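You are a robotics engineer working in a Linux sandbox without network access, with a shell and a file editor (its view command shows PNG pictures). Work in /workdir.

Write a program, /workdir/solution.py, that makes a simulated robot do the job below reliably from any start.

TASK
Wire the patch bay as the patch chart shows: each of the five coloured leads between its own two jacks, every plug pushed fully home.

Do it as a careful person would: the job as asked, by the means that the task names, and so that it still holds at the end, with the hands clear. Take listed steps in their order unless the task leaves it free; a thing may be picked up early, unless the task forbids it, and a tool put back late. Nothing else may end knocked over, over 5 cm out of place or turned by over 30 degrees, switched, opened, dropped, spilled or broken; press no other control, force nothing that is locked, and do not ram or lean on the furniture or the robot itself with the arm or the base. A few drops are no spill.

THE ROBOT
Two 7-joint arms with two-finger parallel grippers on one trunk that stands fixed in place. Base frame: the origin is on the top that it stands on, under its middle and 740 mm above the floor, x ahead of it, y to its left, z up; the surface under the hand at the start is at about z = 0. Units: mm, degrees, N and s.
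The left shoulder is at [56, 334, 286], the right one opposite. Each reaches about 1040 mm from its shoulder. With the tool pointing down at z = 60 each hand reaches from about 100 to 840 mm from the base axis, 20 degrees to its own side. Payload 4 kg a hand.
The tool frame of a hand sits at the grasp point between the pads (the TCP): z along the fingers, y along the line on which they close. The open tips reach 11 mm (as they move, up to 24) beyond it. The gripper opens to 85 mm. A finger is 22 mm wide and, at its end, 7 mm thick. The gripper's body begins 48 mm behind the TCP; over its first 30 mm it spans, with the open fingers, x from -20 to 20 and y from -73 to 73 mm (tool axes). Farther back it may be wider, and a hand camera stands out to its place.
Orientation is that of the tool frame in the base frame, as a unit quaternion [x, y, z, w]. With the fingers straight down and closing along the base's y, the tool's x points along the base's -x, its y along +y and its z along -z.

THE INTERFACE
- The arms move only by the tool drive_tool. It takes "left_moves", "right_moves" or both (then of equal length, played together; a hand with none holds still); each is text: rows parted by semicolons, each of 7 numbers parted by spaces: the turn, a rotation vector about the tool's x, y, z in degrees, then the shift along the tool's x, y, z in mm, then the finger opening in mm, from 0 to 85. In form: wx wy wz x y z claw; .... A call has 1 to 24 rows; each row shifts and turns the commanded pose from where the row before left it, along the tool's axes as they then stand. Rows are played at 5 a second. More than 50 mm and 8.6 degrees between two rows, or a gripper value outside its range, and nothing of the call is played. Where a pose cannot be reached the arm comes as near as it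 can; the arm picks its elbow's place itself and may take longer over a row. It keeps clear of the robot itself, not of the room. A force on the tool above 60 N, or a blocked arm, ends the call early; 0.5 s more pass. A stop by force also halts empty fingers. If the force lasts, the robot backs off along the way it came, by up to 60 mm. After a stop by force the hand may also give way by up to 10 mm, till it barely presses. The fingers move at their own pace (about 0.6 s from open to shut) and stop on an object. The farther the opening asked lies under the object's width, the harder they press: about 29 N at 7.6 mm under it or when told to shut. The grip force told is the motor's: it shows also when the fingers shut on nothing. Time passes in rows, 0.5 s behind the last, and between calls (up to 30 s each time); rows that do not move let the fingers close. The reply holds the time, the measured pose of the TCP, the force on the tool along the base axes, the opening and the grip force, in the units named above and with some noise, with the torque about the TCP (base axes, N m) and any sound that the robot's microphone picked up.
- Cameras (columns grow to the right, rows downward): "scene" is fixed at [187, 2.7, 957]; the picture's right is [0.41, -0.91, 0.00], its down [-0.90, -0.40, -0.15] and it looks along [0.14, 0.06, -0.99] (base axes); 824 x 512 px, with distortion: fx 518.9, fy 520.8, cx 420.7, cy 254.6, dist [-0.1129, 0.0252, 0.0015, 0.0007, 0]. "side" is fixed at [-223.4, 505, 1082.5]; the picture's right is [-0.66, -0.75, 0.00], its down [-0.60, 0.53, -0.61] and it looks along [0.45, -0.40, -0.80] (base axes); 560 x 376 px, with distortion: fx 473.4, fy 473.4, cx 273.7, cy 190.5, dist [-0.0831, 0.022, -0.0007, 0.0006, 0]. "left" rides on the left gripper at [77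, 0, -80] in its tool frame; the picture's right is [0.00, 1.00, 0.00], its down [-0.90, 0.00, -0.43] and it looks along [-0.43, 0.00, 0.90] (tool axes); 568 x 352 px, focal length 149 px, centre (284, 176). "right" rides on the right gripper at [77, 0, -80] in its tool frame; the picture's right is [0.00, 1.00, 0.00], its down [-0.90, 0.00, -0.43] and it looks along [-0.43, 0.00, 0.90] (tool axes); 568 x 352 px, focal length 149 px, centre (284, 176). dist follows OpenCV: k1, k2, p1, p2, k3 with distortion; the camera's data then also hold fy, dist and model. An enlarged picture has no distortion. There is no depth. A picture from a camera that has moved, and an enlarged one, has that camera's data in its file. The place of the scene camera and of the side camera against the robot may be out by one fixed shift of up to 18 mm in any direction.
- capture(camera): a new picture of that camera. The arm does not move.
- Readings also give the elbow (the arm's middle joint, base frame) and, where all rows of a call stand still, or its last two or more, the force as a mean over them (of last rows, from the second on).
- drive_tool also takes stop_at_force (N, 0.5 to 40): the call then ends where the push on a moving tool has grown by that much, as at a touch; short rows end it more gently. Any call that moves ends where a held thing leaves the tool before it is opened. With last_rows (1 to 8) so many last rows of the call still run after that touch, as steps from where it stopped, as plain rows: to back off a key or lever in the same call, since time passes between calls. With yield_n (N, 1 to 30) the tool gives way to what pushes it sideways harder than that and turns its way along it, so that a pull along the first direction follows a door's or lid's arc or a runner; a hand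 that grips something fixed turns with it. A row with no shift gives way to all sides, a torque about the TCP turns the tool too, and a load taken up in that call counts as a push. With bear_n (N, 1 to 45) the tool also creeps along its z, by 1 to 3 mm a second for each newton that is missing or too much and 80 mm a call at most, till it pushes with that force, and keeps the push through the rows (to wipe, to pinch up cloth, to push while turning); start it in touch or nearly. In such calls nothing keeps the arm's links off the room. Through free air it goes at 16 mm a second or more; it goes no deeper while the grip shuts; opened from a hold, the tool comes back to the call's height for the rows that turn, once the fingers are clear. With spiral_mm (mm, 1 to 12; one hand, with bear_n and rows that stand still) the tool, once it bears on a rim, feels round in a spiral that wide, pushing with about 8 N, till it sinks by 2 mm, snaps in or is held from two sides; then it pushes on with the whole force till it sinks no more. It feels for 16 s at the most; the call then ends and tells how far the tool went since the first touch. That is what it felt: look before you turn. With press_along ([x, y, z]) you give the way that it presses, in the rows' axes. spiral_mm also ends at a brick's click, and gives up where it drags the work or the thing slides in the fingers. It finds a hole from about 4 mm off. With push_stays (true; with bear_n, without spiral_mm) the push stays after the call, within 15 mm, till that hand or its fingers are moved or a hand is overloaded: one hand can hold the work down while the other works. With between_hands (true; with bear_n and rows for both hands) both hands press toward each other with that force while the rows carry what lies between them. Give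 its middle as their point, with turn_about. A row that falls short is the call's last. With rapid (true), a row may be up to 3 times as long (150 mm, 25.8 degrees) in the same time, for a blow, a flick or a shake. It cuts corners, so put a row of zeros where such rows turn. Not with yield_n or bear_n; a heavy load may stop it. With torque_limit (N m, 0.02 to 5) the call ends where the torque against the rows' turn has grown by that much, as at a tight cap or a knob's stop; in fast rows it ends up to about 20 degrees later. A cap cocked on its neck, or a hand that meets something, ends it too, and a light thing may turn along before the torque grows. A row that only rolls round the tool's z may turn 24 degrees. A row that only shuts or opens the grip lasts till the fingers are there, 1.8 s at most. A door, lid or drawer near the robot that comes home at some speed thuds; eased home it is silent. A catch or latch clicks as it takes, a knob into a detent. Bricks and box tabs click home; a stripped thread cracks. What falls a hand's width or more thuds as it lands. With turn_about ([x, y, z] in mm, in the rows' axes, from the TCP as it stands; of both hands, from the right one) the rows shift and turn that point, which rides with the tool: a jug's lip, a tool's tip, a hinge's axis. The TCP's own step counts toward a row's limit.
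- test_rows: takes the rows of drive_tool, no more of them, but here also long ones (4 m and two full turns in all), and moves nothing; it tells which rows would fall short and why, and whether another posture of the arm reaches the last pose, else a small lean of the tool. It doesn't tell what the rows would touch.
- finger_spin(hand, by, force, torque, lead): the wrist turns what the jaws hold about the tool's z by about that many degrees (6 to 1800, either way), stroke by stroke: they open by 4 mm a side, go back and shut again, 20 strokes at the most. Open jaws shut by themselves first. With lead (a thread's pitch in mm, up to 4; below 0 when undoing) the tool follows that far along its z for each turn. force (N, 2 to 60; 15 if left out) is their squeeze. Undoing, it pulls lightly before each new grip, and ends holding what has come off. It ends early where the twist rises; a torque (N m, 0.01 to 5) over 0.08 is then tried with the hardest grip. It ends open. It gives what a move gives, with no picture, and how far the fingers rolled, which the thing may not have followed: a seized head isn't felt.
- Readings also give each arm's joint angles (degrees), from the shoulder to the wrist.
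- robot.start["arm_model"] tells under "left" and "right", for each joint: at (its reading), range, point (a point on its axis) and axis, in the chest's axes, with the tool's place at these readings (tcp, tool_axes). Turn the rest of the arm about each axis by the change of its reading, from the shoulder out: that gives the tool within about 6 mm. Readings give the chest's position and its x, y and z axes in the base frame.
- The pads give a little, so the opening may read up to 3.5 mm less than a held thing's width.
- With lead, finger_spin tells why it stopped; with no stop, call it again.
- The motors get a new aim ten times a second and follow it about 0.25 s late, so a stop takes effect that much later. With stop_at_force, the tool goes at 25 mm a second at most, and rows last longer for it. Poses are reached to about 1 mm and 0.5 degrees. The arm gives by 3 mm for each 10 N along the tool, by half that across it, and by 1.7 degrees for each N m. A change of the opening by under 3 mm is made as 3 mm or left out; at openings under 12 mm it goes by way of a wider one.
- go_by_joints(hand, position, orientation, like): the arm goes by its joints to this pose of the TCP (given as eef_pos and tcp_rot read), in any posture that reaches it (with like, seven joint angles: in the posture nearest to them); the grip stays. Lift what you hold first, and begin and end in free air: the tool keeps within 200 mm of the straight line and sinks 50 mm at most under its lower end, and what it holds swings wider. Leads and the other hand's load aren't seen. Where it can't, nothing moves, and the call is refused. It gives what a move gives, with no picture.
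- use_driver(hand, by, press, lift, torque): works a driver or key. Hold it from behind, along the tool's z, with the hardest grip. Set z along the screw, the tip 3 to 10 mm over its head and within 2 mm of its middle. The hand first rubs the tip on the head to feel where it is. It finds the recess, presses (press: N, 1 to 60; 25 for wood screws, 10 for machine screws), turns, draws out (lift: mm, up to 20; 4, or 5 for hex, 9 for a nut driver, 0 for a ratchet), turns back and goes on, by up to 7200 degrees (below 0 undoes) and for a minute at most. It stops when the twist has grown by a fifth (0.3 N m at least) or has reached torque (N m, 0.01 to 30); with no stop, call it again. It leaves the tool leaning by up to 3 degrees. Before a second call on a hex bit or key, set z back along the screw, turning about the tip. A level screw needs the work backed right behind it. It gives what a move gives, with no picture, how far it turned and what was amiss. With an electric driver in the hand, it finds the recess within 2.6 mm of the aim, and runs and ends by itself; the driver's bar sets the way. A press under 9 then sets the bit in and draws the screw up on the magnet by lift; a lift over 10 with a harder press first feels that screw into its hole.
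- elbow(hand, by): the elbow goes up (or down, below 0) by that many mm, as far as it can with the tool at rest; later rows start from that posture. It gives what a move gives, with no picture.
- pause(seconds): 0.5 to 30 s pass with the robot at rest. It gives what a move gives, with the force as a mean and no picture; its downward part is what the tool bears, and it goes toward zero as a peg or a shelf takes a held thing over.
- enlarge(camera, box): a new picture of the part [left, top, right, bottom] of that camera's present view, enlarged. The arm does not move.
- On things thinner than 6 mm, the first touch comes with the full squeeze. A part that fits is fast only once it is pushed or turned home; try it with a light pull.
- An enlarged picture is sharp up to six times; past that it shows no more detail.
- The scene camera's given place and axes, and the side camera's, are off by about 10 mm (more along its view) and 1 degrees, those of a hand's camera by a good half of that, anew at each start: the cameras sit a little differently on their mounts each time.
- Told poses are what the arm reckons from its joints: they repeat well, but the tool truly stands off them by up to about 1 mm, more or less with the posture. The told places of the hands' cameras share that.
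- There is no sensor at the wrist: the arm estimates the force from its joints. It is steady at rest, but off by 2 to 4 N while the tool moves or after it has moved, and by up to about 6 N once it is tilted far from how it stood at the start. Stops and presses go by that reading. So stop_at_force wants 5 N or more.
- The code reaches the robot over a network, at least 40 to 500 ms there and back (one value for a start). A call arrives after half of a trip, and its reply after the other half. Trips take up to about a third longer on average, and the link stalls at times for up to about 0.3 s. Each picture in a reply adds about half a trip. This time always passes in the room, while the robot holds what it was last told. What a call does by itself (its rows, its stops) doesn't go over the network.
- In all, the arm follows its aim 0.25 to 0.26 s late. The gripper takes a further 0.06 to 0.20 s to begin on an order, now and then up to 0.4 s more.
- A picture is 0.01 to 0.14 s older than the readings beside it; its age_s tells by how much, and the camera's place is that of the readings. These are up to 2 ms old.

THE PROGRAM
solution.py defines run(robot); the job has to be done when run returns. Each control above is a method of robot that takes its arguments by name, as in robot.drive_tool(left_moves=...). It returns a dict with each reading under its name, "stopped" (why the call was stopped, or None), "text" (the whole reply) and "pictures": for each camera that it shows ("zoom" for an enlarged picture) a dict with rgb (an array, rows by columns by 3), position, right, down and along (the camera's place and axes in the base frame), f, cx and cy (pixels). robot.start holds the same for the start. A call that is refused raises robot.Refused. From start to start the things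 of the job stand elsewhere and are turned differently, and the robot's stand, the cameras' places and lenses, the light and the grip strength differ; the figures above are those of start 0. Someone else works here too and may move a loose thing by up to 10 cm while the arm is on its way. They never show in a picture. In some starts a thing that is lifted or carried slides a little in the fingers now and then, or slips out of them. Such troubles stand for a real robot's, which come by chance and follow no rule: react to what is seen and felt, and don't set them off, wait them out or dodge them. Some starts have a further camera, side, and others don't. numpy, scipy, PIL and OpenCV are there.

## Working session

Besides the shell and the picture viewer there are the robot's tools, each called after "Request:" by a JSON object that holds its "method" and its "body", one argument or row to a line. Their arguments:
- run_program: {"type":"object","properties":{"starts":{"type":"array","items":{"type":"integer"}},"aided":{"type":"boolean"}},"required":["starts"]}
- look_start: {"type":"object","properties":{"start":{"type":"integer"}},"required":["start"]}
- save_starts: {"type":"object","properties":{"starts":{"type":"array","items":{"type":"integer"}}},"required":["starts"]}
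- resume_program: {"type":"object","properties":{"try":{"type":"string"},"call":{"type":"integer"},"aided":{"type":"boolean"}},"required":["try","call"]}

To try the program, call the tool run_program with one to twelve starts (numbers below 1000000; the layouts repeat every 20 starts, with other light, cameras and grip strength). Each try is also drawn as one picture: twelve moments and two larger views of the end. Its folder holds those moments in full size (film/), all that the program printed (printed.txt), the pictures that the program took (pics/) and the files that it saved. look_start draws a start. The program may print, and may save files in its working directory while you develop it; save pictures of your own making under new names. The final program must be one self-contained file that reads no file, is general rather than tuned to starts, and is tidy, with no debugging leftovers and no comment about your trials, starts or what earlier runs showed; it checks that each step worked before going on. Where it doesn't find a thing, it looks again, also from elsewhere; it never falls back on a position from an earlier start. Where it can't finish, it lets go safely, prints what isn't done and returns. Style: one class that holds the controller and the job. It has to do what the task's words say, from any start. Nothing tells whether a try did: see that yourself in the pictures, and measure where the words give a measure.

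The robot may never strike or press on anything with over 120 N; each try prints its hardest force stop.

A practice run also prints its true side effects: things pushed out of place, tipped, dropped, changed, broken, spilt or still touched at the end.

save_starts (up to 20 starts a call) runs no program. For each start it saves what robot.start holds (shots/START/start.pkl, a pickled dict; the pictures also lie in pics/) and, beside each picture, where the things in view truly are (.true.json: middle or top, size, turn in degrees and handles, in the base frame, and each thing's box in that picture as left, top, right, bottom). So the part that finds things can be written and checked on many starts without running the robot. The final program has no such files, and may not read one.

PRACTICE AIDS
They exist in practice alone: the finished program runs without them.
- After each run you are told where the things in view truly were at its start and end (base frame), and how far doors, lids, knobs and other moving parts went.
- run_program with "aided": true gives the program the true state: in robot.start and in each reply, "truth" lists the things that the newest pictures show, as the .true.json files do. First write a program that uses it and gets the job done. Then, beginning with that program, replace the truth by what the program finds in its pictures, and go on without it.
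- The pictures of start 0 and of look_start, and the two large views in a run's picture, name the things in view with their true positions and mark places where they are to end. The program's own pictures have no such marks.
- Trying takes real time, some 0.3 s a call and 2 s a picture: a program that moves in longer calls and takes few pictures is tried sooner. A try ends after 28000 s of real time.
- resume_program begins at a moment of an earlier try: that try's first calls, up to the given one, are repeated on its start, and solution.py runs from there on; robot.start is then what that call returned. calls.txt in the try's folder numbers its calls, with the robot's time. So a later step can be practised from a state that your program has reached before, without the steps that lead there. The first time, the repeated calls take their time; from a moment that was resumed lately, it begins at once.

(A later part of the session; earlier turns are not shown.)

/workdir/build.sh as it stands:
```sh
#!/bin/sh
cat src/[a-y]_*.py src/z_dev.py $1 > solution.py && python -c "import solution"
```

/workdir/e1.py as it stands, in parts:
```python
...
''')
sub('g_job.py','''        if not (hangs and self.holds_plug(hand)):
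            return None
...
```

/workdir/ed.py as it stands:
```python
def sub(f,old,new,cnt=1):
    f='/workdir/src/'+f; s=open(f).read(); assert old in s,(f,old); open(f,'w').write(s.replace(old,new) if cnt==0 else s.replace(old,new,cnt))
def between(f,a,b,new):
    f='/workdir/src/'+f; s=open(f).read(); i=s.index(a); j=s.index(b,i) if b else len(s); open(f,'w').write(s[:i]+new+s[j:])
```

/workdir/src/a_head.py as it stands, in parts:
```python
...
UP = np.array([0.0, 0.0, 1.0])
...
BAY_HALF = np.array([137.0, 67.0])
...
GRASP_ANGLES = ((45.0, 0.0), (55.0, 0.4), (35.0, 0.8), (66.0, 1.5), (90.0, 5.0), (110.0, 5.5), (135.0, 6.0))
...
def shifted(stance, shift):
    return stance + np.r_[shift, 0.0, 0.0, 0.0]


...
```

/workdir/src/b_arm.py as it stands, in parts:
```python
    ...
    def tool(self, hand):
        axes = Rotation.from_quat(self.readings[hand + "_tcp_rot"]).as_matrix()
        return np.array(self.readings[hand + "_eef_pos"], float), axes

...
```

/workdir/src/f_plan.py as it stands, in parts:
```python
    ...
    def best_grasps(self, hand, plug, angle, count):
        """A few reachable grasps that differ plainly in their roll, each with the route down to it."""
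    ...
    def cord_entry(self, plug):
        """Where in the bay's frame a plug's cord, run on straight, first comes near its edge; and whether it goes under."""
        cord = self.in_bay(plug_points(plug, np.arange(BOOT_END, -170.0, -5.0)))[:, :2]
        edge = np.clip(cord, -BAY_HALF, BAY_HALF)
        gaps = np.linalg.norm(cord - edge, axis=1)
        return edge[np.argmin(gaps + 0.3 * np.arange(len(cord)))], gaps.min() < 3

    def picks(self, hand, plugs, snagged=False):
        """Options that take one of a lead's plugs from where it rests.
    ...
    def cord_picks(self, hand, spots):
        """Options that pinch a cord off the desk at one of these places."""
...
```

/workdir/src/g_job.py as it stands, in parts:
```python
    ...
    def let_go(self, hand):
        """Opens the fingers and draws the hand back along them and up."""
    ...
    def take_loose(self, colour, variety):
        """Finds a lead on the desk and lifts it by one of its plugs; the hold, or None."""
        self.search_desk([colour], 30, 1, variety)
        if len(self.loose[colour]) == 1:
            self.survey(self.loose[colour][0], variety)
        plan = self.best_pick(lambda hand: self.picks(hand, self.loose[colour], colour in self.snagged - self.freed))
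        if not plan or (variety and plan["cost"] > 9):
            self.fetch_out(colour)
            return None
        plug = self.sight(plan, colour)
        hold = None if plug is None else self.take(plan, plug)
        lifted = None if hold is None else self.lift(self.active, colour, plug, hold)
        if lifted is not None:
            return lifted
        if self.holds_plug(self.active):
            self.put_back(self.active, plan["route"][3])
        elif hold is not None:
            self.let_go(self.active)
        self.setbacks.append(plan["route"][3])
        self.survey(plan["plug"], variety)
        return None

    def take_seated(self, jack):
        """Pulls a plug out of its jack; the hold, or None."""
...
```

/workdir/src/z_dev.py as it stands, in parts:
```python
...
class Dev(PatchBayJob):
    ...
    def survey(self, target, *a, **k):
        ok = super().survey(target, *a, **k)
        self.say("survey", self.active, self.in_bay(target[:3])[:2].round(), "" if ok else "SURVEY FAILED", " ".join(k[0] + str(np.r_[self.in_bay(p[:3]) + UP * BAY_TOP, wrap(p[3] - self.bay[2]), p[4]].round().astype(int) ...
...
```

```bash
cd /workdir && cat > e2.py <<'E'
from ed import *
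between('f_plan.py','''    def picks(self, hand, plugs, snagged=False):''','''    def cord_picks(''','''    def picks(self, hand, plugs, snagged=False):
        """Options that take one of a lead's plugs from where it rests.

        A cord that runs under the bay may be round a foot, and then comes free best by its outer end.
        Tugs at a snagged one can twist the plug out of any but a square grasp.
        """
        entries = [self.cord_entry(plug) for plug in plugs]
        outermost = max((abs(entry[0]) for entry, _ in entries), default=0.0)
        angles = [(angle, (cost + 3) * (angle != 90)) for angle, cost in GRASP_ANGLES] if snagged else GRASP_ANGLES
        return [{"plug": plug, "grasp": grasp, "route": [*grasp["route"], shifted(grasp["stance"], 120 * UP)],
                 "cost": cost + grasp["cost"] + 5 * (under and abs(entry[0]) < outermost > BAY_HALF[0] - 25)}
                for (plug, (entry, under)), (angle, cost) in product(zip(plugs, entries), angles)
                for grasp in self.best_grasps(hand, plug, angle, 4)]

''')
E
PYTHONPATH=. python e2.py && ./build.sh && grep -n "pick " runs/047_start110/printed.txt | tail -7; grep -n "survey" runs/047_start110/printed.txt | tail -9 | cut -c1-200
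```

```text
42:[276 t921 r2443]  pick right cost 2.5 angle 66.0 roll 0.0 head -91 
49:[319 t1046 r2652]  pick right cost 3.4 angle 66.0 roll 0.0 head -126 
58:[350 t1118 r2829]  pick right cost 1.6 angle 55.0 roll 0.0 head -39 swing
65:[392 t1221 r2977]  pick right cost 2.3 angle 35.0 roll 0.0 head -84 swing
70:[429 t1320 r3100]  pick right cost 1.6 angle 55.0 roll 0.0 head -3 
75:[455 t1373 r3184]  pick right cost 4.4 angle 45.0 roll 0.0 head -59 
80:[484 t1457 r3265]  pick right cost 5.0 angle 55.0 roll 0.0 head -88 swing
46:[313 t1025 r2626] survey right [ 116. -111.]  y[40,-134,8,-126,-3]
48:[318 t1039 r2647] survey right [  41. -133.]  y[40,-134,8,-126,-2]
55:[345 t1104 r2808] survey right [  15. -145.]  y[165,-115,11,-39,-11]
57:[350 t1118 r2828] survey right [ 165. -115.]  y[165,-115,12,-39,-12]
62:[377 t1178 r2933] survey right [ 140. -140.]  y[185,-80,12,-9,-12] y[169,-269,9,-84,-5]
68:[428 t1306 r3091] survey right [ 180. -257.]  y[176,-270,9,-59,-8] y[187,-71,10,-3,-10]
73:[455 t1373 r3181] survey right [187. -72.]  y[188,-81,11,-9,-11] y[176,-270,9,-59,-8]
77:[467 t1393 r3213] survey right [ 176. -270.]  y[110,-261,9,-88,-8] y[188,-81,10,-10,-9]
84:[517 t1560 r3413] survey right [ 154. -217.]  y[114,-120,8,-70,2] y[150,-273,7,-67,1]
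```

```bash
cd /workdir && cat > e3.py <<'E'
from ed import *
sub('g_job.py','''        elif hold is not None:
            self.let_go(self.active)
        self.setbacks.append(plan["route"][3])
        self.survey(plan["plug"], variety)
''','''        elif hold is not None:
            lost_at = self.tool(self.active)[0]
            self.let_go(self.active)
            self.survey(lost_at, variety)
        self.setbacks.append(plan["route"][3])
        self.survey(plan["plug"], variety)
''')
E
PYTHONPATH=. python e3.py && ./build.sh
```

```text
(no output)
```

Request:
{"method": "run_program", "body": {
  "starts": [130,120,128,137,133,126,122,123,124,135,138,139],
  "aided": true
}}

```text
start 130: the program ran to its end; ended at 1361 s after 414 calls; force stops 0; side effects: none; picture: runs/051_start130/film.png
truly, at the start (base frame, mm): red patch lead middle [408.0, 343.0, 3.0]; red plug middle [287.0, 359.0, 7.0], turned -88.0 degrees; red plug middle [288.0, 319.0, 7.0], turned -88.0 degrees; yellow patch lead middle [273.0, -88.0, 3.0]; yellow plug middle [152.0, -74.0, 7.0], turned -87.0 degrees; yellow plug middle [154.0, -114.0, 7.0], turned -87.0 degrees; blue patch lead middle [324.0, -189.0, 3.0]; blue plug middle [203.0, -182.0, 7.0], turned -84.0 degrees; blue plug middle [207.0, -222.0, 7.0], turned -84.0 degrees; green patch lead middle [431.0, 74.0, 3.0]; green plug middle [411.0, -47.0, 7.0], turned 0.0 degrees; green plug middle [451.0, -47.0, 7.0], turned 0.0 degrees; white patch lead middle [427.0, 240.0, 3.0]; white plug middle [324.0, 264.0, 7.0], turned -94.0 degrees; white plug middle [320.0, 224.0, 7.0], turned -94.0 degrees; patch chart middle [573.0, 102.0, 133.0], turned -90.0 degrees
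truly, at the end (base frame, mm): red patch lead middle [346.0, 43.0, 95.0]; red plug middle [327.0, 135.0, 60.0], turned 173.0 degrees; red plug middle [279.0, -21.0, 60.0], turned 11.0 degrees; yellow patch lead middle [349.0, 55.0, 105.0]; yellow plug middle [279.0, 135.0, 60.0], turned -130.0 degrees; yellow plug middle [327.0, -60.0, 60.0], turned -18.0 degrees; blue patch lead middle [329.0, 127.0, 86.0]; blue plug middle [279.0, 96.0, 60.0], turned -112.0 degrees; blue plug middle [327.0, 57.0, 60.0], turned 12.0 degrees; green patch lead middle [344.0, 83.0, 133.0]; green plug middle [279.0, 57.0, 60.0], turned -24.0 degrees; green plug middle [328.0, 18.0, 60.0], turned 17.0 degrees; white patch lead middle [345.0, -2.0, 83.0]; white plug middle [327.0, 96.0, 60.0], turned 161.0 degrees; white plug middle [279.0, -60.0, 60.0], turned 7.0 degrees
tilt 29 err [ 0.4  0.1 -0.1]
[270 t888 r2403]   hang  off [ 0.7 -0.   0.7] tilt 29@-156 plain 2.90 true tilt 29 err [1.  0.  0.6]
[272 t903 r2423]   caught angle 45.0 head 160 [-12.3 -71.2]
[275 t910 r2443]   HAND OVER
[280 t939 r2508]  show left first left {'l': (6, 165, 45, ''), 'r': (5, 15, 45, '')} cost 1.5 heads 165/20 z 245 slant -45  
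[287 t954 r2551]   hang  off [ 2.8 20.7 12.6] tilt 22@113 plain 2.82 true tilt 22 err [-0.3 -0.2 -1.7]
[291 t967 r2586]   hang  off [ 1.4 -0.1  0.7] tilt 22@113 plain 2.92 true tilt 22 err [ 1.  -0.3 -1. ]
[293 t982 r2598]   caught angle 45.0 head 20 [ 19.8 -53. ]
[304 t1008 r2659]   push [[0.1, 15.3, 1.2], [0.1, 6.3, 0.6]] 6 head 165 45 [ 2.3  0.4  2.1  3.3 -0.1] 1.38 tilt 3.0 true 2 dcentre [ 0.1 -0.5 -0.8]
[314 t1037 r2712]   push [[-0.2, 18.1, 0.9], [-0.2, 11.8, 1.3]] 5 head 15 45 [-0.7 -0.1  0.1 -0.4  0.6] 1.45 tilt 1.0 true 1 dcentre [ 1.6 -0.3 -0.2]
[316 t1049 r2726] WIRE green
[316 t1049 r2729]  pick right cost 2.7 angle 66.0 roll 0.0 head -1 
[328 t1104 r2851]  show right first right {'r': (3, 60, 45, 'anew'), 'l': (8, -90, 45, '')} cost 11.7 heads 20/160 z 165 slant -45  
[335 t1118 r2891]   hang  off [ 6.7 21.8  8. ] tilt 3@-166 plain 2.68 true tilt 3 err [ 0.  -0.4  1. ]
[339 t1132 r2914]   hang  off [ 0.1  0.4 -0.2] tilt 3@-175 plain 2.81 true tilt 3 err [0.  0.1 0.8]
[341 t1146 r2927]   caught angle 45.0 head 160 [ -0.6 -48.2]
[344 t1151 r2937]   HAND OVER
[355 t1199 r3020]  show left first left {'l': (8, -90, 45, ''), 'r': (3, 60, 45, '')} cost 8.3 heads -130/48 z 245 slant -45 swing 
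[363 t1215 r3062]   hang  off [  0.3 -13.2  16.7] tilt 23@151 plain 2.38 true tilt 23 err [ 1.1  0.3 -1.5]
[367 t1228 r3087]   hang  off [-0.9 -0.1 -0.2] tilt 23@130 plain 2.74 true tilt 23 err [ 0.3 -0.2 -1.7]
[369 t1242 r3098]   caught angle 45.0 head 28 [ 17.4 -59.6]
[380 t1263 r3140]   push [[0.3, 11.6, 3.6], [0.3, 15.6, 1.7], [0.3, 6.4, 2.4]] 8 head -90 45 [-1.3  0.8  0.5 -2.4 -0.4] 1.64 tilt 2.5 true 3 dcentre [-0.4  0.2  0.5]
[385 t1281 r3159]   WRIGGLE True let_go [(382, 24, 198, 'stop'), (383, 24, 169, ''), (384, 24, 140, ''), (385, 24, 259, '')]
[398 t1311 r3210]   push [[0.2, 11.5, 2.2], [-0.1, 14.9, 2.7], [0.0, 6.6, 0.6]] 3 head 60 45 [-2.   0.8 -0.8  0.  -0.7] 1.41 tilt 0.6 true 0 dcentre [0.7 0.6 1.2]
[411 t1350 r3259] inspect 2:0/1.84/1.84 7:0/1.63/1.63 1:0/1.39/1.39 11:0/2.12/2.12 0:0/1.09/1.09 10:1/2.07/2.07 6:0/1.58/1.58 5:2/2.20/2.18 8:0/2.03/2.03 3:2/1.68/1.67   
[413 t1360 r3270] END seated 10 places 5

start 120: the program ran to its end; ended at 1128 s after 375 calls; force stops 0; side effects: none; picture: runs/051_start120/film.png
truly, at the start (base frame, mm): red patch lead middle [388.0, 320.0, 3.0]; red plug middle [269.0, 342.0, 7.0], turned -91.0 degrees; red plug middle [268.0, 302.0, 7.0], turned -91.0 degrees; yellow patch lead middle [241.0, -40.0, 3.0]; yellow plug middle [135.0, -101.0, 7.0], turned -51.0 degrees; yellow plug middle [161.0, -132.0, 7.0], turned -52.0 degrees; blue patch lead middle [389.0, -238.0, 3.0]; blue plug middle [269.0, -214.0, 7.0], turned -92.0 degrees; blue plug middle [268.0, -254.0, 7.0], turned -92.0 degrees; green patch lead middle [419.0, 118.0, 3.0]; green plug middle [399.0, -2.0, 7.0], turned 0.0 degrees; green plug middle [439.0, -2.0, 7.0], turned 0.0 degrees; white patch lead middle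 [228.0, 190.0, 3.0]; white plug middle [172.0, 159.0, 7.0], turned -108.0 degrees; white plug middle [159.0, 121.0, 7.0], turned -108.0 degrees; patch chart middle [609.0, -27.0, 133.0], turned -89.0 degrees
truly, at the end (base frame, mm): red patch lead middle [262.0, 67.0, 99.0]; red plug middle [284.0, -20.0, 60.0], turned 2.0 degrees; red plug middle [342.0, 132.0, 60.0], turned 148.0 degrees; yellow patch lead middle [292.0, 36.0, 126.0]; yellow plug middle [330.0, -62.0, 60.0], turned 16.0 degrees; yellow plug middle [294.0, 136.0, 60.0], turned -99.0 degrees; blue patch lead middle [342.0, 124.0, 104.0]; blue plug middle [291.0, 96.0, 60.0], turned -90.0 degrees; blue plug middle [337.0, 55.0, 60.0], turned 105.0 degrees; green patch lead middle [266.0, 17.0, 90.0]; green plug middle [334.0, 16.0, 60.0], turned -85.0 degrees; green plug middle [289.0, 58.0, 60.0], turned 146.0 degrees; white patch lead middle [274.0, 45.0, 117.0]; white plug middle [282.0, -59.0, 60.0], turned 23.0 degrees; white plug middle [339.0, 94.0, 60.0], turned -90.0 degrees
-0.6]
[233 t716 r2091]   hang  off [-0.1 -0.3  0.2] tilt 45@78 plain 2.72 true tilt 45 err [-0.5  1.2 -0.4]
[235 t729 r2109]   caught angle 45.0 head 174 [ 20.  -36.7]
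[246 t747 r2174]   push [[1.1, 14.9, 8.2], [-1.1, 17.1, 9.2], [-0.4, 8.5, 3.8]] 11 head 30 66 [ 0.7  0.1  1.4  0.3 -0.1] 1.48 tilt 0.5 true 1 dcentre [-0.2  0.1  2.2]
[252 t768 r2219]   BAY [ 9.6  3.8 -3.1] [0.1, 0.48] true [([311.0, 37.0, 28.0], -94.0)] [310.5  37.2 -94.4]
[257 t782 r2252]   push [[-0.4, 11.4, 1.2], [-0.5, 16.8, 1.8], [-0.4, 6.0, 1.1]] 1 head 105 45 [ 0.   0.7  1.4 -2.1  0.1] 1.63 tilt 1.9 true 2 dcentre [-0.3  0.8  0. ]
[259 t792 r2270] WIRE yellow
[259 t792 r2272]  pick left cost 2.8 angle 66.0 roll 0.0 head -50 swing
[291 t870 r2487]   WORK FREE True (array([ 98.7, -65.1]), np.True_) calls 19 [ 240.8 -158.3  427. ]
[293 t870 r2502]   HOLD  66 [-1.1  0.3  2.4 10.8  0.5] 1.31 tilt 99.7 true 105 dcentre [-0.4  0.8  4.8]
[293 t870 r2502]   LIFT [ 2.3  0.3 25.2 76.8  0.5] [ 134.2 -190.8  480.  -127.7   -0.6   22.9] None [0.7, -0.2, 2.5] 13.6
[296 t888 r2532]  show left first left {'l': (6, 165, 45, 'anew'), 'r': (5, 45, 45, '')} cost 6.5 heads 165/51 z 245 slant -45 swing 
[303 t903 r2564]   hang  off [ 26.3 -29.3  -5.9] tilt 2@106 plain 2.86 true tilt 3 err [-1.2  0.6 -0.8]
[307 t914 r2592]   hang  off [-0.4 -0.2 -0.4] tilt 2@109 plain 2.90 true tilt 3 err [-1.6  0.4 -1.2]
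[309 t926 r2603]   caught angle 45.0 head 31 [  2.  -45.5]
[312 t931 r2612]   HAND OVER
[317 t960 r2672]  show right first right {'r': (5, 30, 45, ''), 'l': (6, 165, 45, '')} cost 0.6 heads 30/164 z 245 slant -45  
[324 t973 r2710]   hang  off [-54.   36.1  -2.1] tilt 21@-31 plain 2.33 true tilt 14 err [-37.9   8.7 -15.4]
[330 t992 r2747]   hang  off [ 35.5 -22.1  13.7] tilt 16@-66 plain 3.13 true tilt 16 err [-0.7  0.5 -0.9]
[334 t1004 r2769]   hang  off [-0.9  0.1 -0.6] tilt 16@-64 plain 3.11 true tilt 16 err [-1.5  0.6 -1.4]
[336 t1018 r2783]   caught angle 45.0 head 163 [ -8.  -38.3]
[346 t1034 r2840]   push [[0.1, 14.9, 2.3], [0.1, 6.7, 1.3]] 5 head 30 45 [-1.3 -0.1 -0.5  0.7  0.1] 1.29 tilt 0.8 true 2 dcentre [-0.9 -0.3  1.7]
[358 t1068 r2925]   push [[-0.8, 12.5, 0.9], [-0.8, 18.2, 1.1], [-0.8, 6.2, 0.5]] 6 head 165 45 [ 1.9 -0.5 -1.3  1.3 -0.3] 1.43 tilt 1.4 true 0 dcentre [-0.  -0.5  0.2]
[373 t1117 r2982] inspect 8:0/1.58/1.58 3:0/1.95/1.95 7:0/1.13/1.13 2:0/1.82/1.82 0:1/1.79/1.79 10:0/1.98/1.98 11:0/1.78/1.78 1:0/1.43/1.43 5:0/2.21/2.21 6:0/2.03/2.03   
[375 t1128 r2991] END seated 10 places 5

start 128: the program ran to its end; ended at 1398 s after 482 calls; force stops 0; side effects: none; picture: runs/051_start128/film.png
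truly, at the start (base frame, mm): red patch lead middle [511.0, 418.0, 3.0]; red plug middle [462.0, 529.0, 7.0], turned -146.0 degrees; red plug middle [428.0, 507.0, 7.0], turned -146.0 degrees; yellow patch lead middle [268.0, 207.0, 3.0]; yellow plug middle [163.0, 269.0, 7.0], turned -111.0 degrees; yellow plug middle [148.0, 232.0, 7.0], turned -112.0 degrees; blue patch lead middle [191.0, 16.0, 3.0]; blue plug middle [138.0, 125.0, 7.0], turned -145.0 degrees; blue plug middle [106.0, 102.0, 7.0], turned -145.0 degrees; green patch lead middle [481.0, 166.0, 3.0]; green plug middle [382.0, 95.0, 7.0], turned -45.0 degrees; green plug middle [410.0, 67.0, 7.0], turned -45.0 degrees; white patch lead middle [418.0, 394.0, 4.0]; white plug middle [322.0, 430.0, 7.0], turned -126.0 degrees; white plug middle [299.0, 398.0, 7.0], turned -126.0 degrees; patch chart middle [527.0, -20.0, 133.0], turned -131.0 degrees
truly, at the end (base frame, mm): red patch lead middle [411.0, 221.0, 96.0]; red plug middle [470.0, 292.0, 60.0], turned -173.0 degrees; red plug middle [320.0, 228.0, 60.0], turned 52.0 degrees; yellow patch lead middle [414.0, 238.0, 110.0]; yellow plug middle [439.0, 329.0, 60.0], turned -114.0 degrees; yellow plug middle [322.0, 166.0, 60.0], turned 23.0 degrees; blue patch lead middle [348.0, 263.0, 124.0]; blue plug middle [411.0, 242.0, 60.0], turned 84.0 degrees; blue plug middle [409.0, 304.0, 60.0], turned 143.0 degrees; green patch lead middle [324.0, 238.0, 102.0]; green plug middle [381.0, 217.0, 60.0], turned -29.0 degrees; green plug middle [380.0, 279.0, 60.0], turned -174.0 degrees; white patch lead middle [390.0, 196.0, 87.0]; white plug middle [291.0, 203.0, 60.0], turned 143.0 degrees; white plug middle [441.0, 267.0, 60.0], turned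 -175.0 degrees; patch chart middle [527.0, -20.0, 133.0], turned -131.0 degrees
0.2  0.8]
    !! refused after call 325 go_by_joints it found no way there; nothing moved {'position': [420.74, 231.36, 260.0], 'like': [44.9, 50.98, 8.93, 45.95, -42.04, 85.89, -84.47]}
    !! refused after call 325 go_by_joints it found no way there; nothing moved {'position': [347.21, 353.9, 353.26], 'like': [55.45, 33.24, 3.37, 81.47, -74.77, 37.89, -82.88]}
[338 t1032 r2715]   push [[1.0, 11.8, 3.4], [-0.5, 12.1, 1.0], [-0.4, 6.2, 1.1]] 2 head 90 35 [-1.3 -0.8  0.8 -1.4  0.2] 1.34 tilt 1.4 true 2 dcentre [-0.8 -0.2  1. ]
[340 t1042 r2731] WIRE yellow
[340 t1042 r2732]  pick right cost 2.9 angle 66.0 roll 0.0 head -62 swing
[393 t1157 r3031]   WORK FREE True (array([136.2, -45.3]), np.True_) calls 40 [ 335.8 -110.7  367.5]
[395 t1157 r3042]   HOLD  66 [-4.7  0.6  5.9 13.9  0. ] 1.13 tilt 103.4 true 111 dcentre [-4.3  0.5  6.8]
[395 t1157 r3042]   LIFT [-1.3  0.6 28.7 79.9  0. ] [  54.7  111.9  420.5 -157.8   -0.    23.5] None [0.7, 0.9, -1.0] 14.1
[399 t1179 r3069]  show right first right {'r': (5, 60, 45, 'anew'), 'l': (6, -120, 45, '')} cost 6.5 heads 60/-123 z 245 slant -45 swing 
[406 t1191 r3093]   hang  off [34.4  8.5 10.1] tilt 30@-161 plain 2.81 true tilt 31 err [-1.9 -0.3 -1.5]
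[410 t1202 r3113]   hang  off [2.1 0.2 1.7] tilt 31@-162 plain 3.04 true tilt 31 err [0.1 0.  0.3]
[412 t1214 r3122]   caught angle 45.0 head -123 [ -8.2 -73.5]
[415 t1220 r3132]   HAND OVER
[421 t1250 r3167]  show left first left {'l': (6, -135, 45, ''), 'r': (5, 60, 45, '')} cost 0.3 heads -135/42 z 245 slant -45  
[429 t1265 r3196]   hang  off [-6.  10.8 19.3] tilt 17@175 plain 2.93 true tilt 18 err [ 0.5 -1.9 -0.3]
[433 t1278 r3216]   hang  off [-2.7 -0.1 -0.3] tilt 17@-166 plain 3.10 true tilt 18 err [-1.6 -1.7 -0.5]
[435 t1292 r3229]   caught angle 45.0 head 22 [ -4.6 -61.6]
[446 t1310 r3279]   push [[-0.4, 11.6, 2.5], [-0.4, 15.8, 1.7], [-0.4, 7.7, 2.3]] 6 head -135 45 [-0.7 -0.3  0.2 -0.8  0.3] 1.46 tilt 0.9 true 2 dcentre [-0.6  0.2  0.3]
[460 t1341 r3374]   ENTER  [-0.4  0.1 -9.3] 5 [ 378.9  246.9 -138.9] [0.38, 0.35] 45 [-0.6 -0.4 -0.9  2.2  0.1] 1.51 tilt 2.3 true 1 dcentre [0.9 0.2 0.4]
[463 t1345 r3391]   push [[-0.2, 11.2, 3.2], [-0.2, 15.8, 2.7], [-0.1, 7.9, 2.4]] 5 head 45 45 [-0.6 -0.4 -0.9  2.2  0.1] 1.51 tilt 2.3 true 1 dcentre [0.9 0.2 0.4]
[478 t1386 r3462] inspect 1:0/2.24/2.24 11:0/1.90/1.90 0:0/1.71/1.71 10:0/1.64/1.64 8:0/1.47/1.47 3:0/1.51/1.51 7:0/1.92/1.92 2:0/1.75/1.75 6:0/2.15/2.15 5:0/2.35/2.35   
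[480 t1397 r3476] END seated 10 places 5

start 137: the program ran to its end; ended at 1432 s after 488 calls; force stops 0; side effects: none; picture: runs/051_start137/film.png
truly, at the start (base frame, mm): red patch lead middle [385.0, 382.0, 3.0]; red plug middle [264.0, 387.0, 7.0], turned -83.0 degrees; red plug middle [269.0, 347.0, 7.0], turned -83.0 degrees; yellow patch lead middle [212.0, 72.0, 3.0]; yellow plug middle [100.0, 22.0, 7.0], turned -59.0 degrees; yellow plug middle [124.0, -11.0, 7.0], turned -56.0 degrees; blue patch lead middle [274.0, -134.0, 3.0]; blue plug middle [154.0, -155.0, 7.0], turned -70.0 degrees; blue plug middle [168.0, -192.0, 7.0], turned -71.0 degrees; green patch lead middle [359.0, 104.0, 3.0]; green plug middle [370.0, -18.0, 7.0], turned 15.0 degrees; green plug middle [409.0, -8.0, 7.0], turned 15.0 degrees; white patch lead middle [202.0, 137.0, 4.0]; white plug middle [87.0, 179.0, 7.0], turned -101.0 degrees; white plug middle [79.0, 139.0, 7.0], turned -100.0 degrees; patch chart middle [543.0, 148.0, 133.0], turned -89.0 degrees
truly, at the end (base frame, mm): red patch lead middle [217.0, 119.0, 104.0]; red plug middle [249.0, 31.0, 60.0], turned 0.0 degrees; red plug middle [287.0, 190.0, 60.0], turned 158.0 degrees; yellow patch lead middle [225.0, 79.0, 113.0]; yellow plug middle [239.0, 187.0, 60.0], turned 86.0 degrees; yellow plug middle [300.0, -4.0, 60.0], turned -172.0 degrees; blue patch lead middle [312.0, 124.0, 82.0]; blue plug middle [292.0, 112.0, 60.0], turned 152.0 degrees; blue plug middle [242.0, 148.0, 60.0], turned -86.0 degrees; green patch lead middle [319.0, 102.0, 151.0]; green plug middle [244.0, 109.0, 60.0], turned -156.0 degrees; green plug middle [294.0, 73.0, 60.0], turned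 -88.0 degrees; white patch lead middle [245.0, 98.0, 114.0]; white plug middle [289.0, 151.0, 60.0], turned -85.0 degrees; white plug middle [252.0, -8.0, 60.0], turned -27.0 degrees
t995 r2658]   caught angle 45.0 head 9 [  7.9 -44. ]
[345 t1013 r2702]   push [[-0.3, 12.8, 0.8], [-0.4, 18.8, 0.5], [-0.3, 6.1, 1.3]] 1 head 105 45 [ 1.1  1.  -0.9 -0.9 -0.2] 1.34 tilt 1.0 true 1 dcentre [-0.3  0.4 -0.4]
[350 t1029 r2734]   HOLD  45 [-0.6  0.5 -1.9  0.8 -0.2] 1.15 tilt 1.1 true 1 dcentre [-0.4  0.7  0.7]
[359 t1043 r2769]   push [[0.3, 12.1, 1.9], [0.2, 18.3, 2.7], [0.2, 5.0, 2.4]] 11 head 30 45 [-0.8 -0.  -1.8  1.1 -0.2] 1.33 tilt 0.3 true 0 dcentre [ 0.2 -0.2  1.2]
[361 t1055 r2782] WIRE yellow
[361 t1055 r2785]  pick right cost 3.1 angle 66.0 roll 0.0 head -61 
[368 t1069 r2812]   NOT SIGHTED [array([ 93.8, -32.8,   7.5, 231.8,   1.7])] None
[374 t1086 r2834] survey right [  87. -143.]  y[113,-182,8,-42,-3]
[374 t1086 r2834] WIRE yellow
[380 t1093 r2864] survey right [ 114. -182.]  y[114,-182,8,-42,3]
[380 t1093 r2866]  NO PICK [array([ 94.3, -33.5,   8. , 231.8,   3.1])]
[380 t1093 r2867]  CORD PICK right cost 1.0 [131.7  83.6  23.5  45.    0.    0. ]
[389 t1151 r2941]   LAID DOWN [ -57.  -174.   207.4]
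[389 t1151 r2941]   FETCHED 16 [(382, 23, 145, ''), (383, 23, 38, ''), (384, 23, 24, 'stop'), (385, 4, 24, ''), (386, 4, 330, ''), (387, 4, 34, ''), (388, 23, 34, ''), (389, 23, 260, '')]
[389 t1151 r2941] WIRE yellow
[394 t1158 r2948] survey right [224. -41.]  
[400 t1166 r2966] survey right [-224.  -40.]  
[407 t1180 r2984] survey right [ 40. 128.]  
[412 t1191 r2996] survey right [   0. -150.]  y[10,-264,9,-60,-5] y[-49,-296,8,-63,-3]
[412 t1191 r2997]  pick right cost 0.2 angle 45.0 roll -4.0 head -63 
[426 t1240 r3083]  show right first right {'r': (5, 15, 45, ''), 'l': (6, 165, 45, '')} cost 4.2 heads 15/156 z 245 slant -45 swing 
[433 t1255 r3105]   hang  off [-14.6  26.1   3.6] tilt 5@22 plain 2.90 true tilt 6 err [-1.2  0.7  0.6]
[437 t1267 r3127]   hang  off [ 0.2 -0.2  0.1] tilt 5@19 plain 3.04 true tilt 6 err [-1.   0.5  0.7]
[439 t1281 r3137]   caught angle 55.0 head 156 [  2.1 -50. ]
[451 t1299 r3169]   push [[-1.0, 10.1, 1.8], [-3.7, 9.5, 0.8], [-4.4, 12.8, 1.2], [-4.3, 5.4, 0.9]] 5 head 15 45 [ 0.7  0.7  1.1  2.7 -0.5] 1.39 tilt 2.4 true 3 dcentre [-0.8  0.9  0.6]
[464 t1334 r3215]   push [[-0.4, 15.5, 3.1], [-0.3, 5.5, 2.9]] 6 head 165 55 [ 0.4 -0.1  0.2  0.   0.4] 1.51 tilt 0.4 true 0 dcentre [-0.9 -0.7  0.6]
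[485 t1421 r3308] inspect 8:0/1.50/1.50 3:0/1.39/1.39 7:1/1.17/1.17 2:0/1.78/1.78 0:0/1.71/1.71 10:0/1.61/1.61 1:0/1.62/1.62 11:0/1.87/1.87 5:0/1.61/1.61 6:0/1.91/1.91   
[488 t1432 r3321] END seated 10 places 7

start 133: the program ran to its end; ended at 1288 s after 459 calls; force stops 0; side effects: none; picture: runs/051_start133/film.png
truly, at the start (base frame, mm): red patch lead middle [520.0, 455.0, 3.0]; red plug middle [450.0, 553.0, 7.0], turned -140.0 degrees; red plug middle [419.0, 527.0, 7.0], turned -140.0 degrees; yellow patch lead middle [237.0, 192.0, 3.0]; yellow plug middle [209.0, 310.0, 7.0], turned -158.0 degrees; yellow plug middle [172.0, 295.0, 7.0], turned -158.0 degrees; blue patch lead middle [204.0, -1.0, 3.0]; blue plug middle [164.0, 114.0, 7.0], turned -151.0 degrees; blue plug middle [129.0, 95.0, 7.0], turned -152.0 degrees; green patch lead middle [514.0, 168.0, 3.0]; green plug middle [408.0, 108.0, 7.0], turned -51.0 degrees; green plug middle [433.0, 77.0, 7.0], turned -51.0 degrees; white patch lead middle [574.0, 352.0, 3.0]; white plug middle [487.0, 438.0, 7.0], turned -126.0 degrees; white plug middle [464.0, 406.0, 7.0], turned -126.0 degrees; patch chart middle [628.0, 80.0, 133.0], turned -136.0 degrees
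truly, at the end (base frame, mm): red patch lead middle [410.0, 230.0, 92.0]; red plug middle [465.0, 303.0, 60.0], turned 180.0 degrees; red plug middle [322.0, 225.0, 60.0], turned 77.0 degrees; yellow patch lead middle [347.0, 276.0, 124.0]; yellow plug middle [431.0, 337.0, 60.0], turned -178.0 degrees; yellow plug middle [330.0, 164.0, 60.0], turned 177.0 degrees; blue patch lead middle [352.0, 277.0, 118.0]; blue plug middle [411.0, 247.0, 60.0], turned -36.0 degrees; blue plug middle [404.0, 309.0, 60.0], turned 157.0 degrees; green patch lead middle [330.0, 218.0, 123.0]; green plug middle [384.0, 219.0, 60.0], turned 106.0 degrees; green plug middle [377.0, 281.0, 60.0], turned -180.0 degrees; white patch lead middle [392.0, 200.0, 82.0]; white plug middle [438.0, 275.0, 60.0], turned -169.0 degrees; white plug middle [295.0, 197.0, 60.0], turned -6.0 degrees
hang  off [ 0.9  1.1 -0.8] tilt 38@117 plain 2.36 true tilt 37 err [-0.2 -1.2 -2.7]
[315 t911 r2398]   caught angle 35.0 head 66 [ 34.5 -51.6]
[325 t930 r2462]   push [[0.3, 17.0, 2.5], [0.4, 7.1, 1.4]] 7 head -135 45 [-1.1  0.3 -3.1  1.2  0.2] 1.41 tilt 1.1 true 1 dcentre [-1.3 -0.3  0.4]
[337 t958 r2542]   push [[9.9, 21.6, 7.1], [-0.3, 11.9, 3.3], [-0.4, 13.9, 1.4], [-0.1, 4.1, 1.7]] 2 head 90 35 [-1.5  0.9  0.5  2.  -1.1] 1.34 tilt 2.3 true 1 dcentre [-0.9  1.   1.4]
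[339 t968 r2558] WIRE yellow
[339 t968 r2564]  pick right cost 1.4 angle 45.0 roll 0.0 head -117 swing
[370 t1048 r2741]   WORK FREE True (array([137., -67.]), np.False_) calls 19 [ 326.3 -160.1  425.7]
[372 t1048 r2753]   HOLD  45 [-0.3  1.6 -0.7 33.8 -0.9] 1.12 tilt 78.7 true 79 dcentre [0.  1.5 0.7]
[372 t1048 r2753]   LIFT [-2.1  1.6 23.5 78.8 -0.9] [  52.    94.2  478.7 -155.9    0.    -0.1] None [-1.4, 1.1, -1.2] 14.0
[376 t1071 r2790]  show right first right {'r': (5, 60, 45, 'anew'), 'l': (6, -135, 45, '')} cost 6.5 heads 60/-133 z 165 slant -45 swing 
[383 t1082 r2821]   hang  off [28.3 25.2 18.2] tilt 30@80 plain 2.73 true tilt 30 err [-1.7  0.5  0.5]
[387 t1094 r2849]   hang  off [-0.1 -0.4  0. ] tilt 30@80 plain 2.91 true tilt 30 err [-1.9  0.1  0.6]
[389 t1107 r2859]   caught angle 45.0 head -133 [ 29.6 -40.1]
[392 t1112 r2870]   HAND OVER
[397 t1137 r2913]  show left first left {'l': (6, -135, 45, ''), 'r': (5, 60, 45, '')} cost 0.5 heads -135/32 z 245 slant -45  
[405 t1152 r2941]   hang  off [-20.6 -59.   18.5] tilt 19@32 plain 2.78 true tilt 19 err [-0.3 -3.  -2. ]
[411 t1171 r2970]   hang  off [0.  0.6 0.6] tilt 19@30 plain 2.69 true tilt 19 err [ 0.4 -2.3 -0.9]
[415 t1183 r2986]   hang  off [ 0.4 -0.1  0.4] tilt 18@10 plain 2.74 true tilt 19 err [-0.2 -2.4 -0.5]
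[417 t1192 r2999]   caught angle 45.0 head 33 [  3.4 -26.2]
[422 t1198 r3022]   BAY [-3.7  7.2 -5. ] [0.34, 0.39] true [([380.0, 250.0, 27.0], -134.0)] [ 380.1  250.  -134.8]
[426 t1209 r3051]   push [[0.5, 16.4, 1.8], [0.5, 9.0, 0.6]] 6 head -135 45 [-0.   0.4 -0.8  0.9 -0. ] 1.31 tilt 1.2 true 0 dcentre [-1.8 -0.5  0.3]
[440 t1239 r3104]   push [[2.3, 11.2, 2.7], [-0.1, 12.6, 2.4], [-0.2, 14.4, 2.4], [-0.1, 4.8, 1.1]] 5 head 45 45 [ 0.   1.5  2.8  0.4 -0.3] 1.39 tilt 0.4 true 0 dcentre [-0.2  1.4  1.4]
[455 t1277 r3141] inspect 1:0/1.90/1.90 11:1/1.66/1.66 0:0/1.43/1.43 10:0/1.29/1.29 3:1/1.55/1.55 8:1/1.47/1.47 7:0/1.56/1.56 2:0/1.78/1.78 6:0/1.67/1.67 5:2/2.11/2.06   
[459 t1288 r3147] END seated 10 places 5

start 126: the program ran to its end; ended at 1198 s after 411 calls; force stops 0; side effects: none; picture: runs/051_start126/film.png
truly, at the start (base frame, mm): red patch lead middle [358.0, 310.0, 3.0]; red plug middle [243.0, 353.0, 7.0], turned -101.0 degrees; red plug middle [236.0, 314.0, 7.0], turned -101.0 degrees; yellow patch lead middle [229.0, -5.0, 3.0]; yellow plug middle [108.0, -23.0, 7.0], turned -72.0 degrees; yellow plug middle [121.0, -61.0, 7.0], turned -72.0 degrees; blue patch lead middle [351.0, -140.0, 3.0]; blue plug middle [230.0, -128.0, 7.0], turned -86.0 degrees; blue plug middle [233.0, -168.0, 7.0], turned -86.0 degrees; green patch lead middle [403.0, 100.0, 3.0]; green plug middle [408.0, -22.0, 7.0], turned 12.0 degrees; green plug middle [447.0, -13.0, 7.0], turned 12.0 degrees; white patch lead middle [247.0, 179.0, 3.0]; white plug middle [129.0, 146.0, 7.0], turned -65.0 degrees; white plug middle [146.0, 110.0, 7.0], turned -65.0 degrees; patch chart middle [587.0, 138.0, 133.0], turned -88.0 degrees
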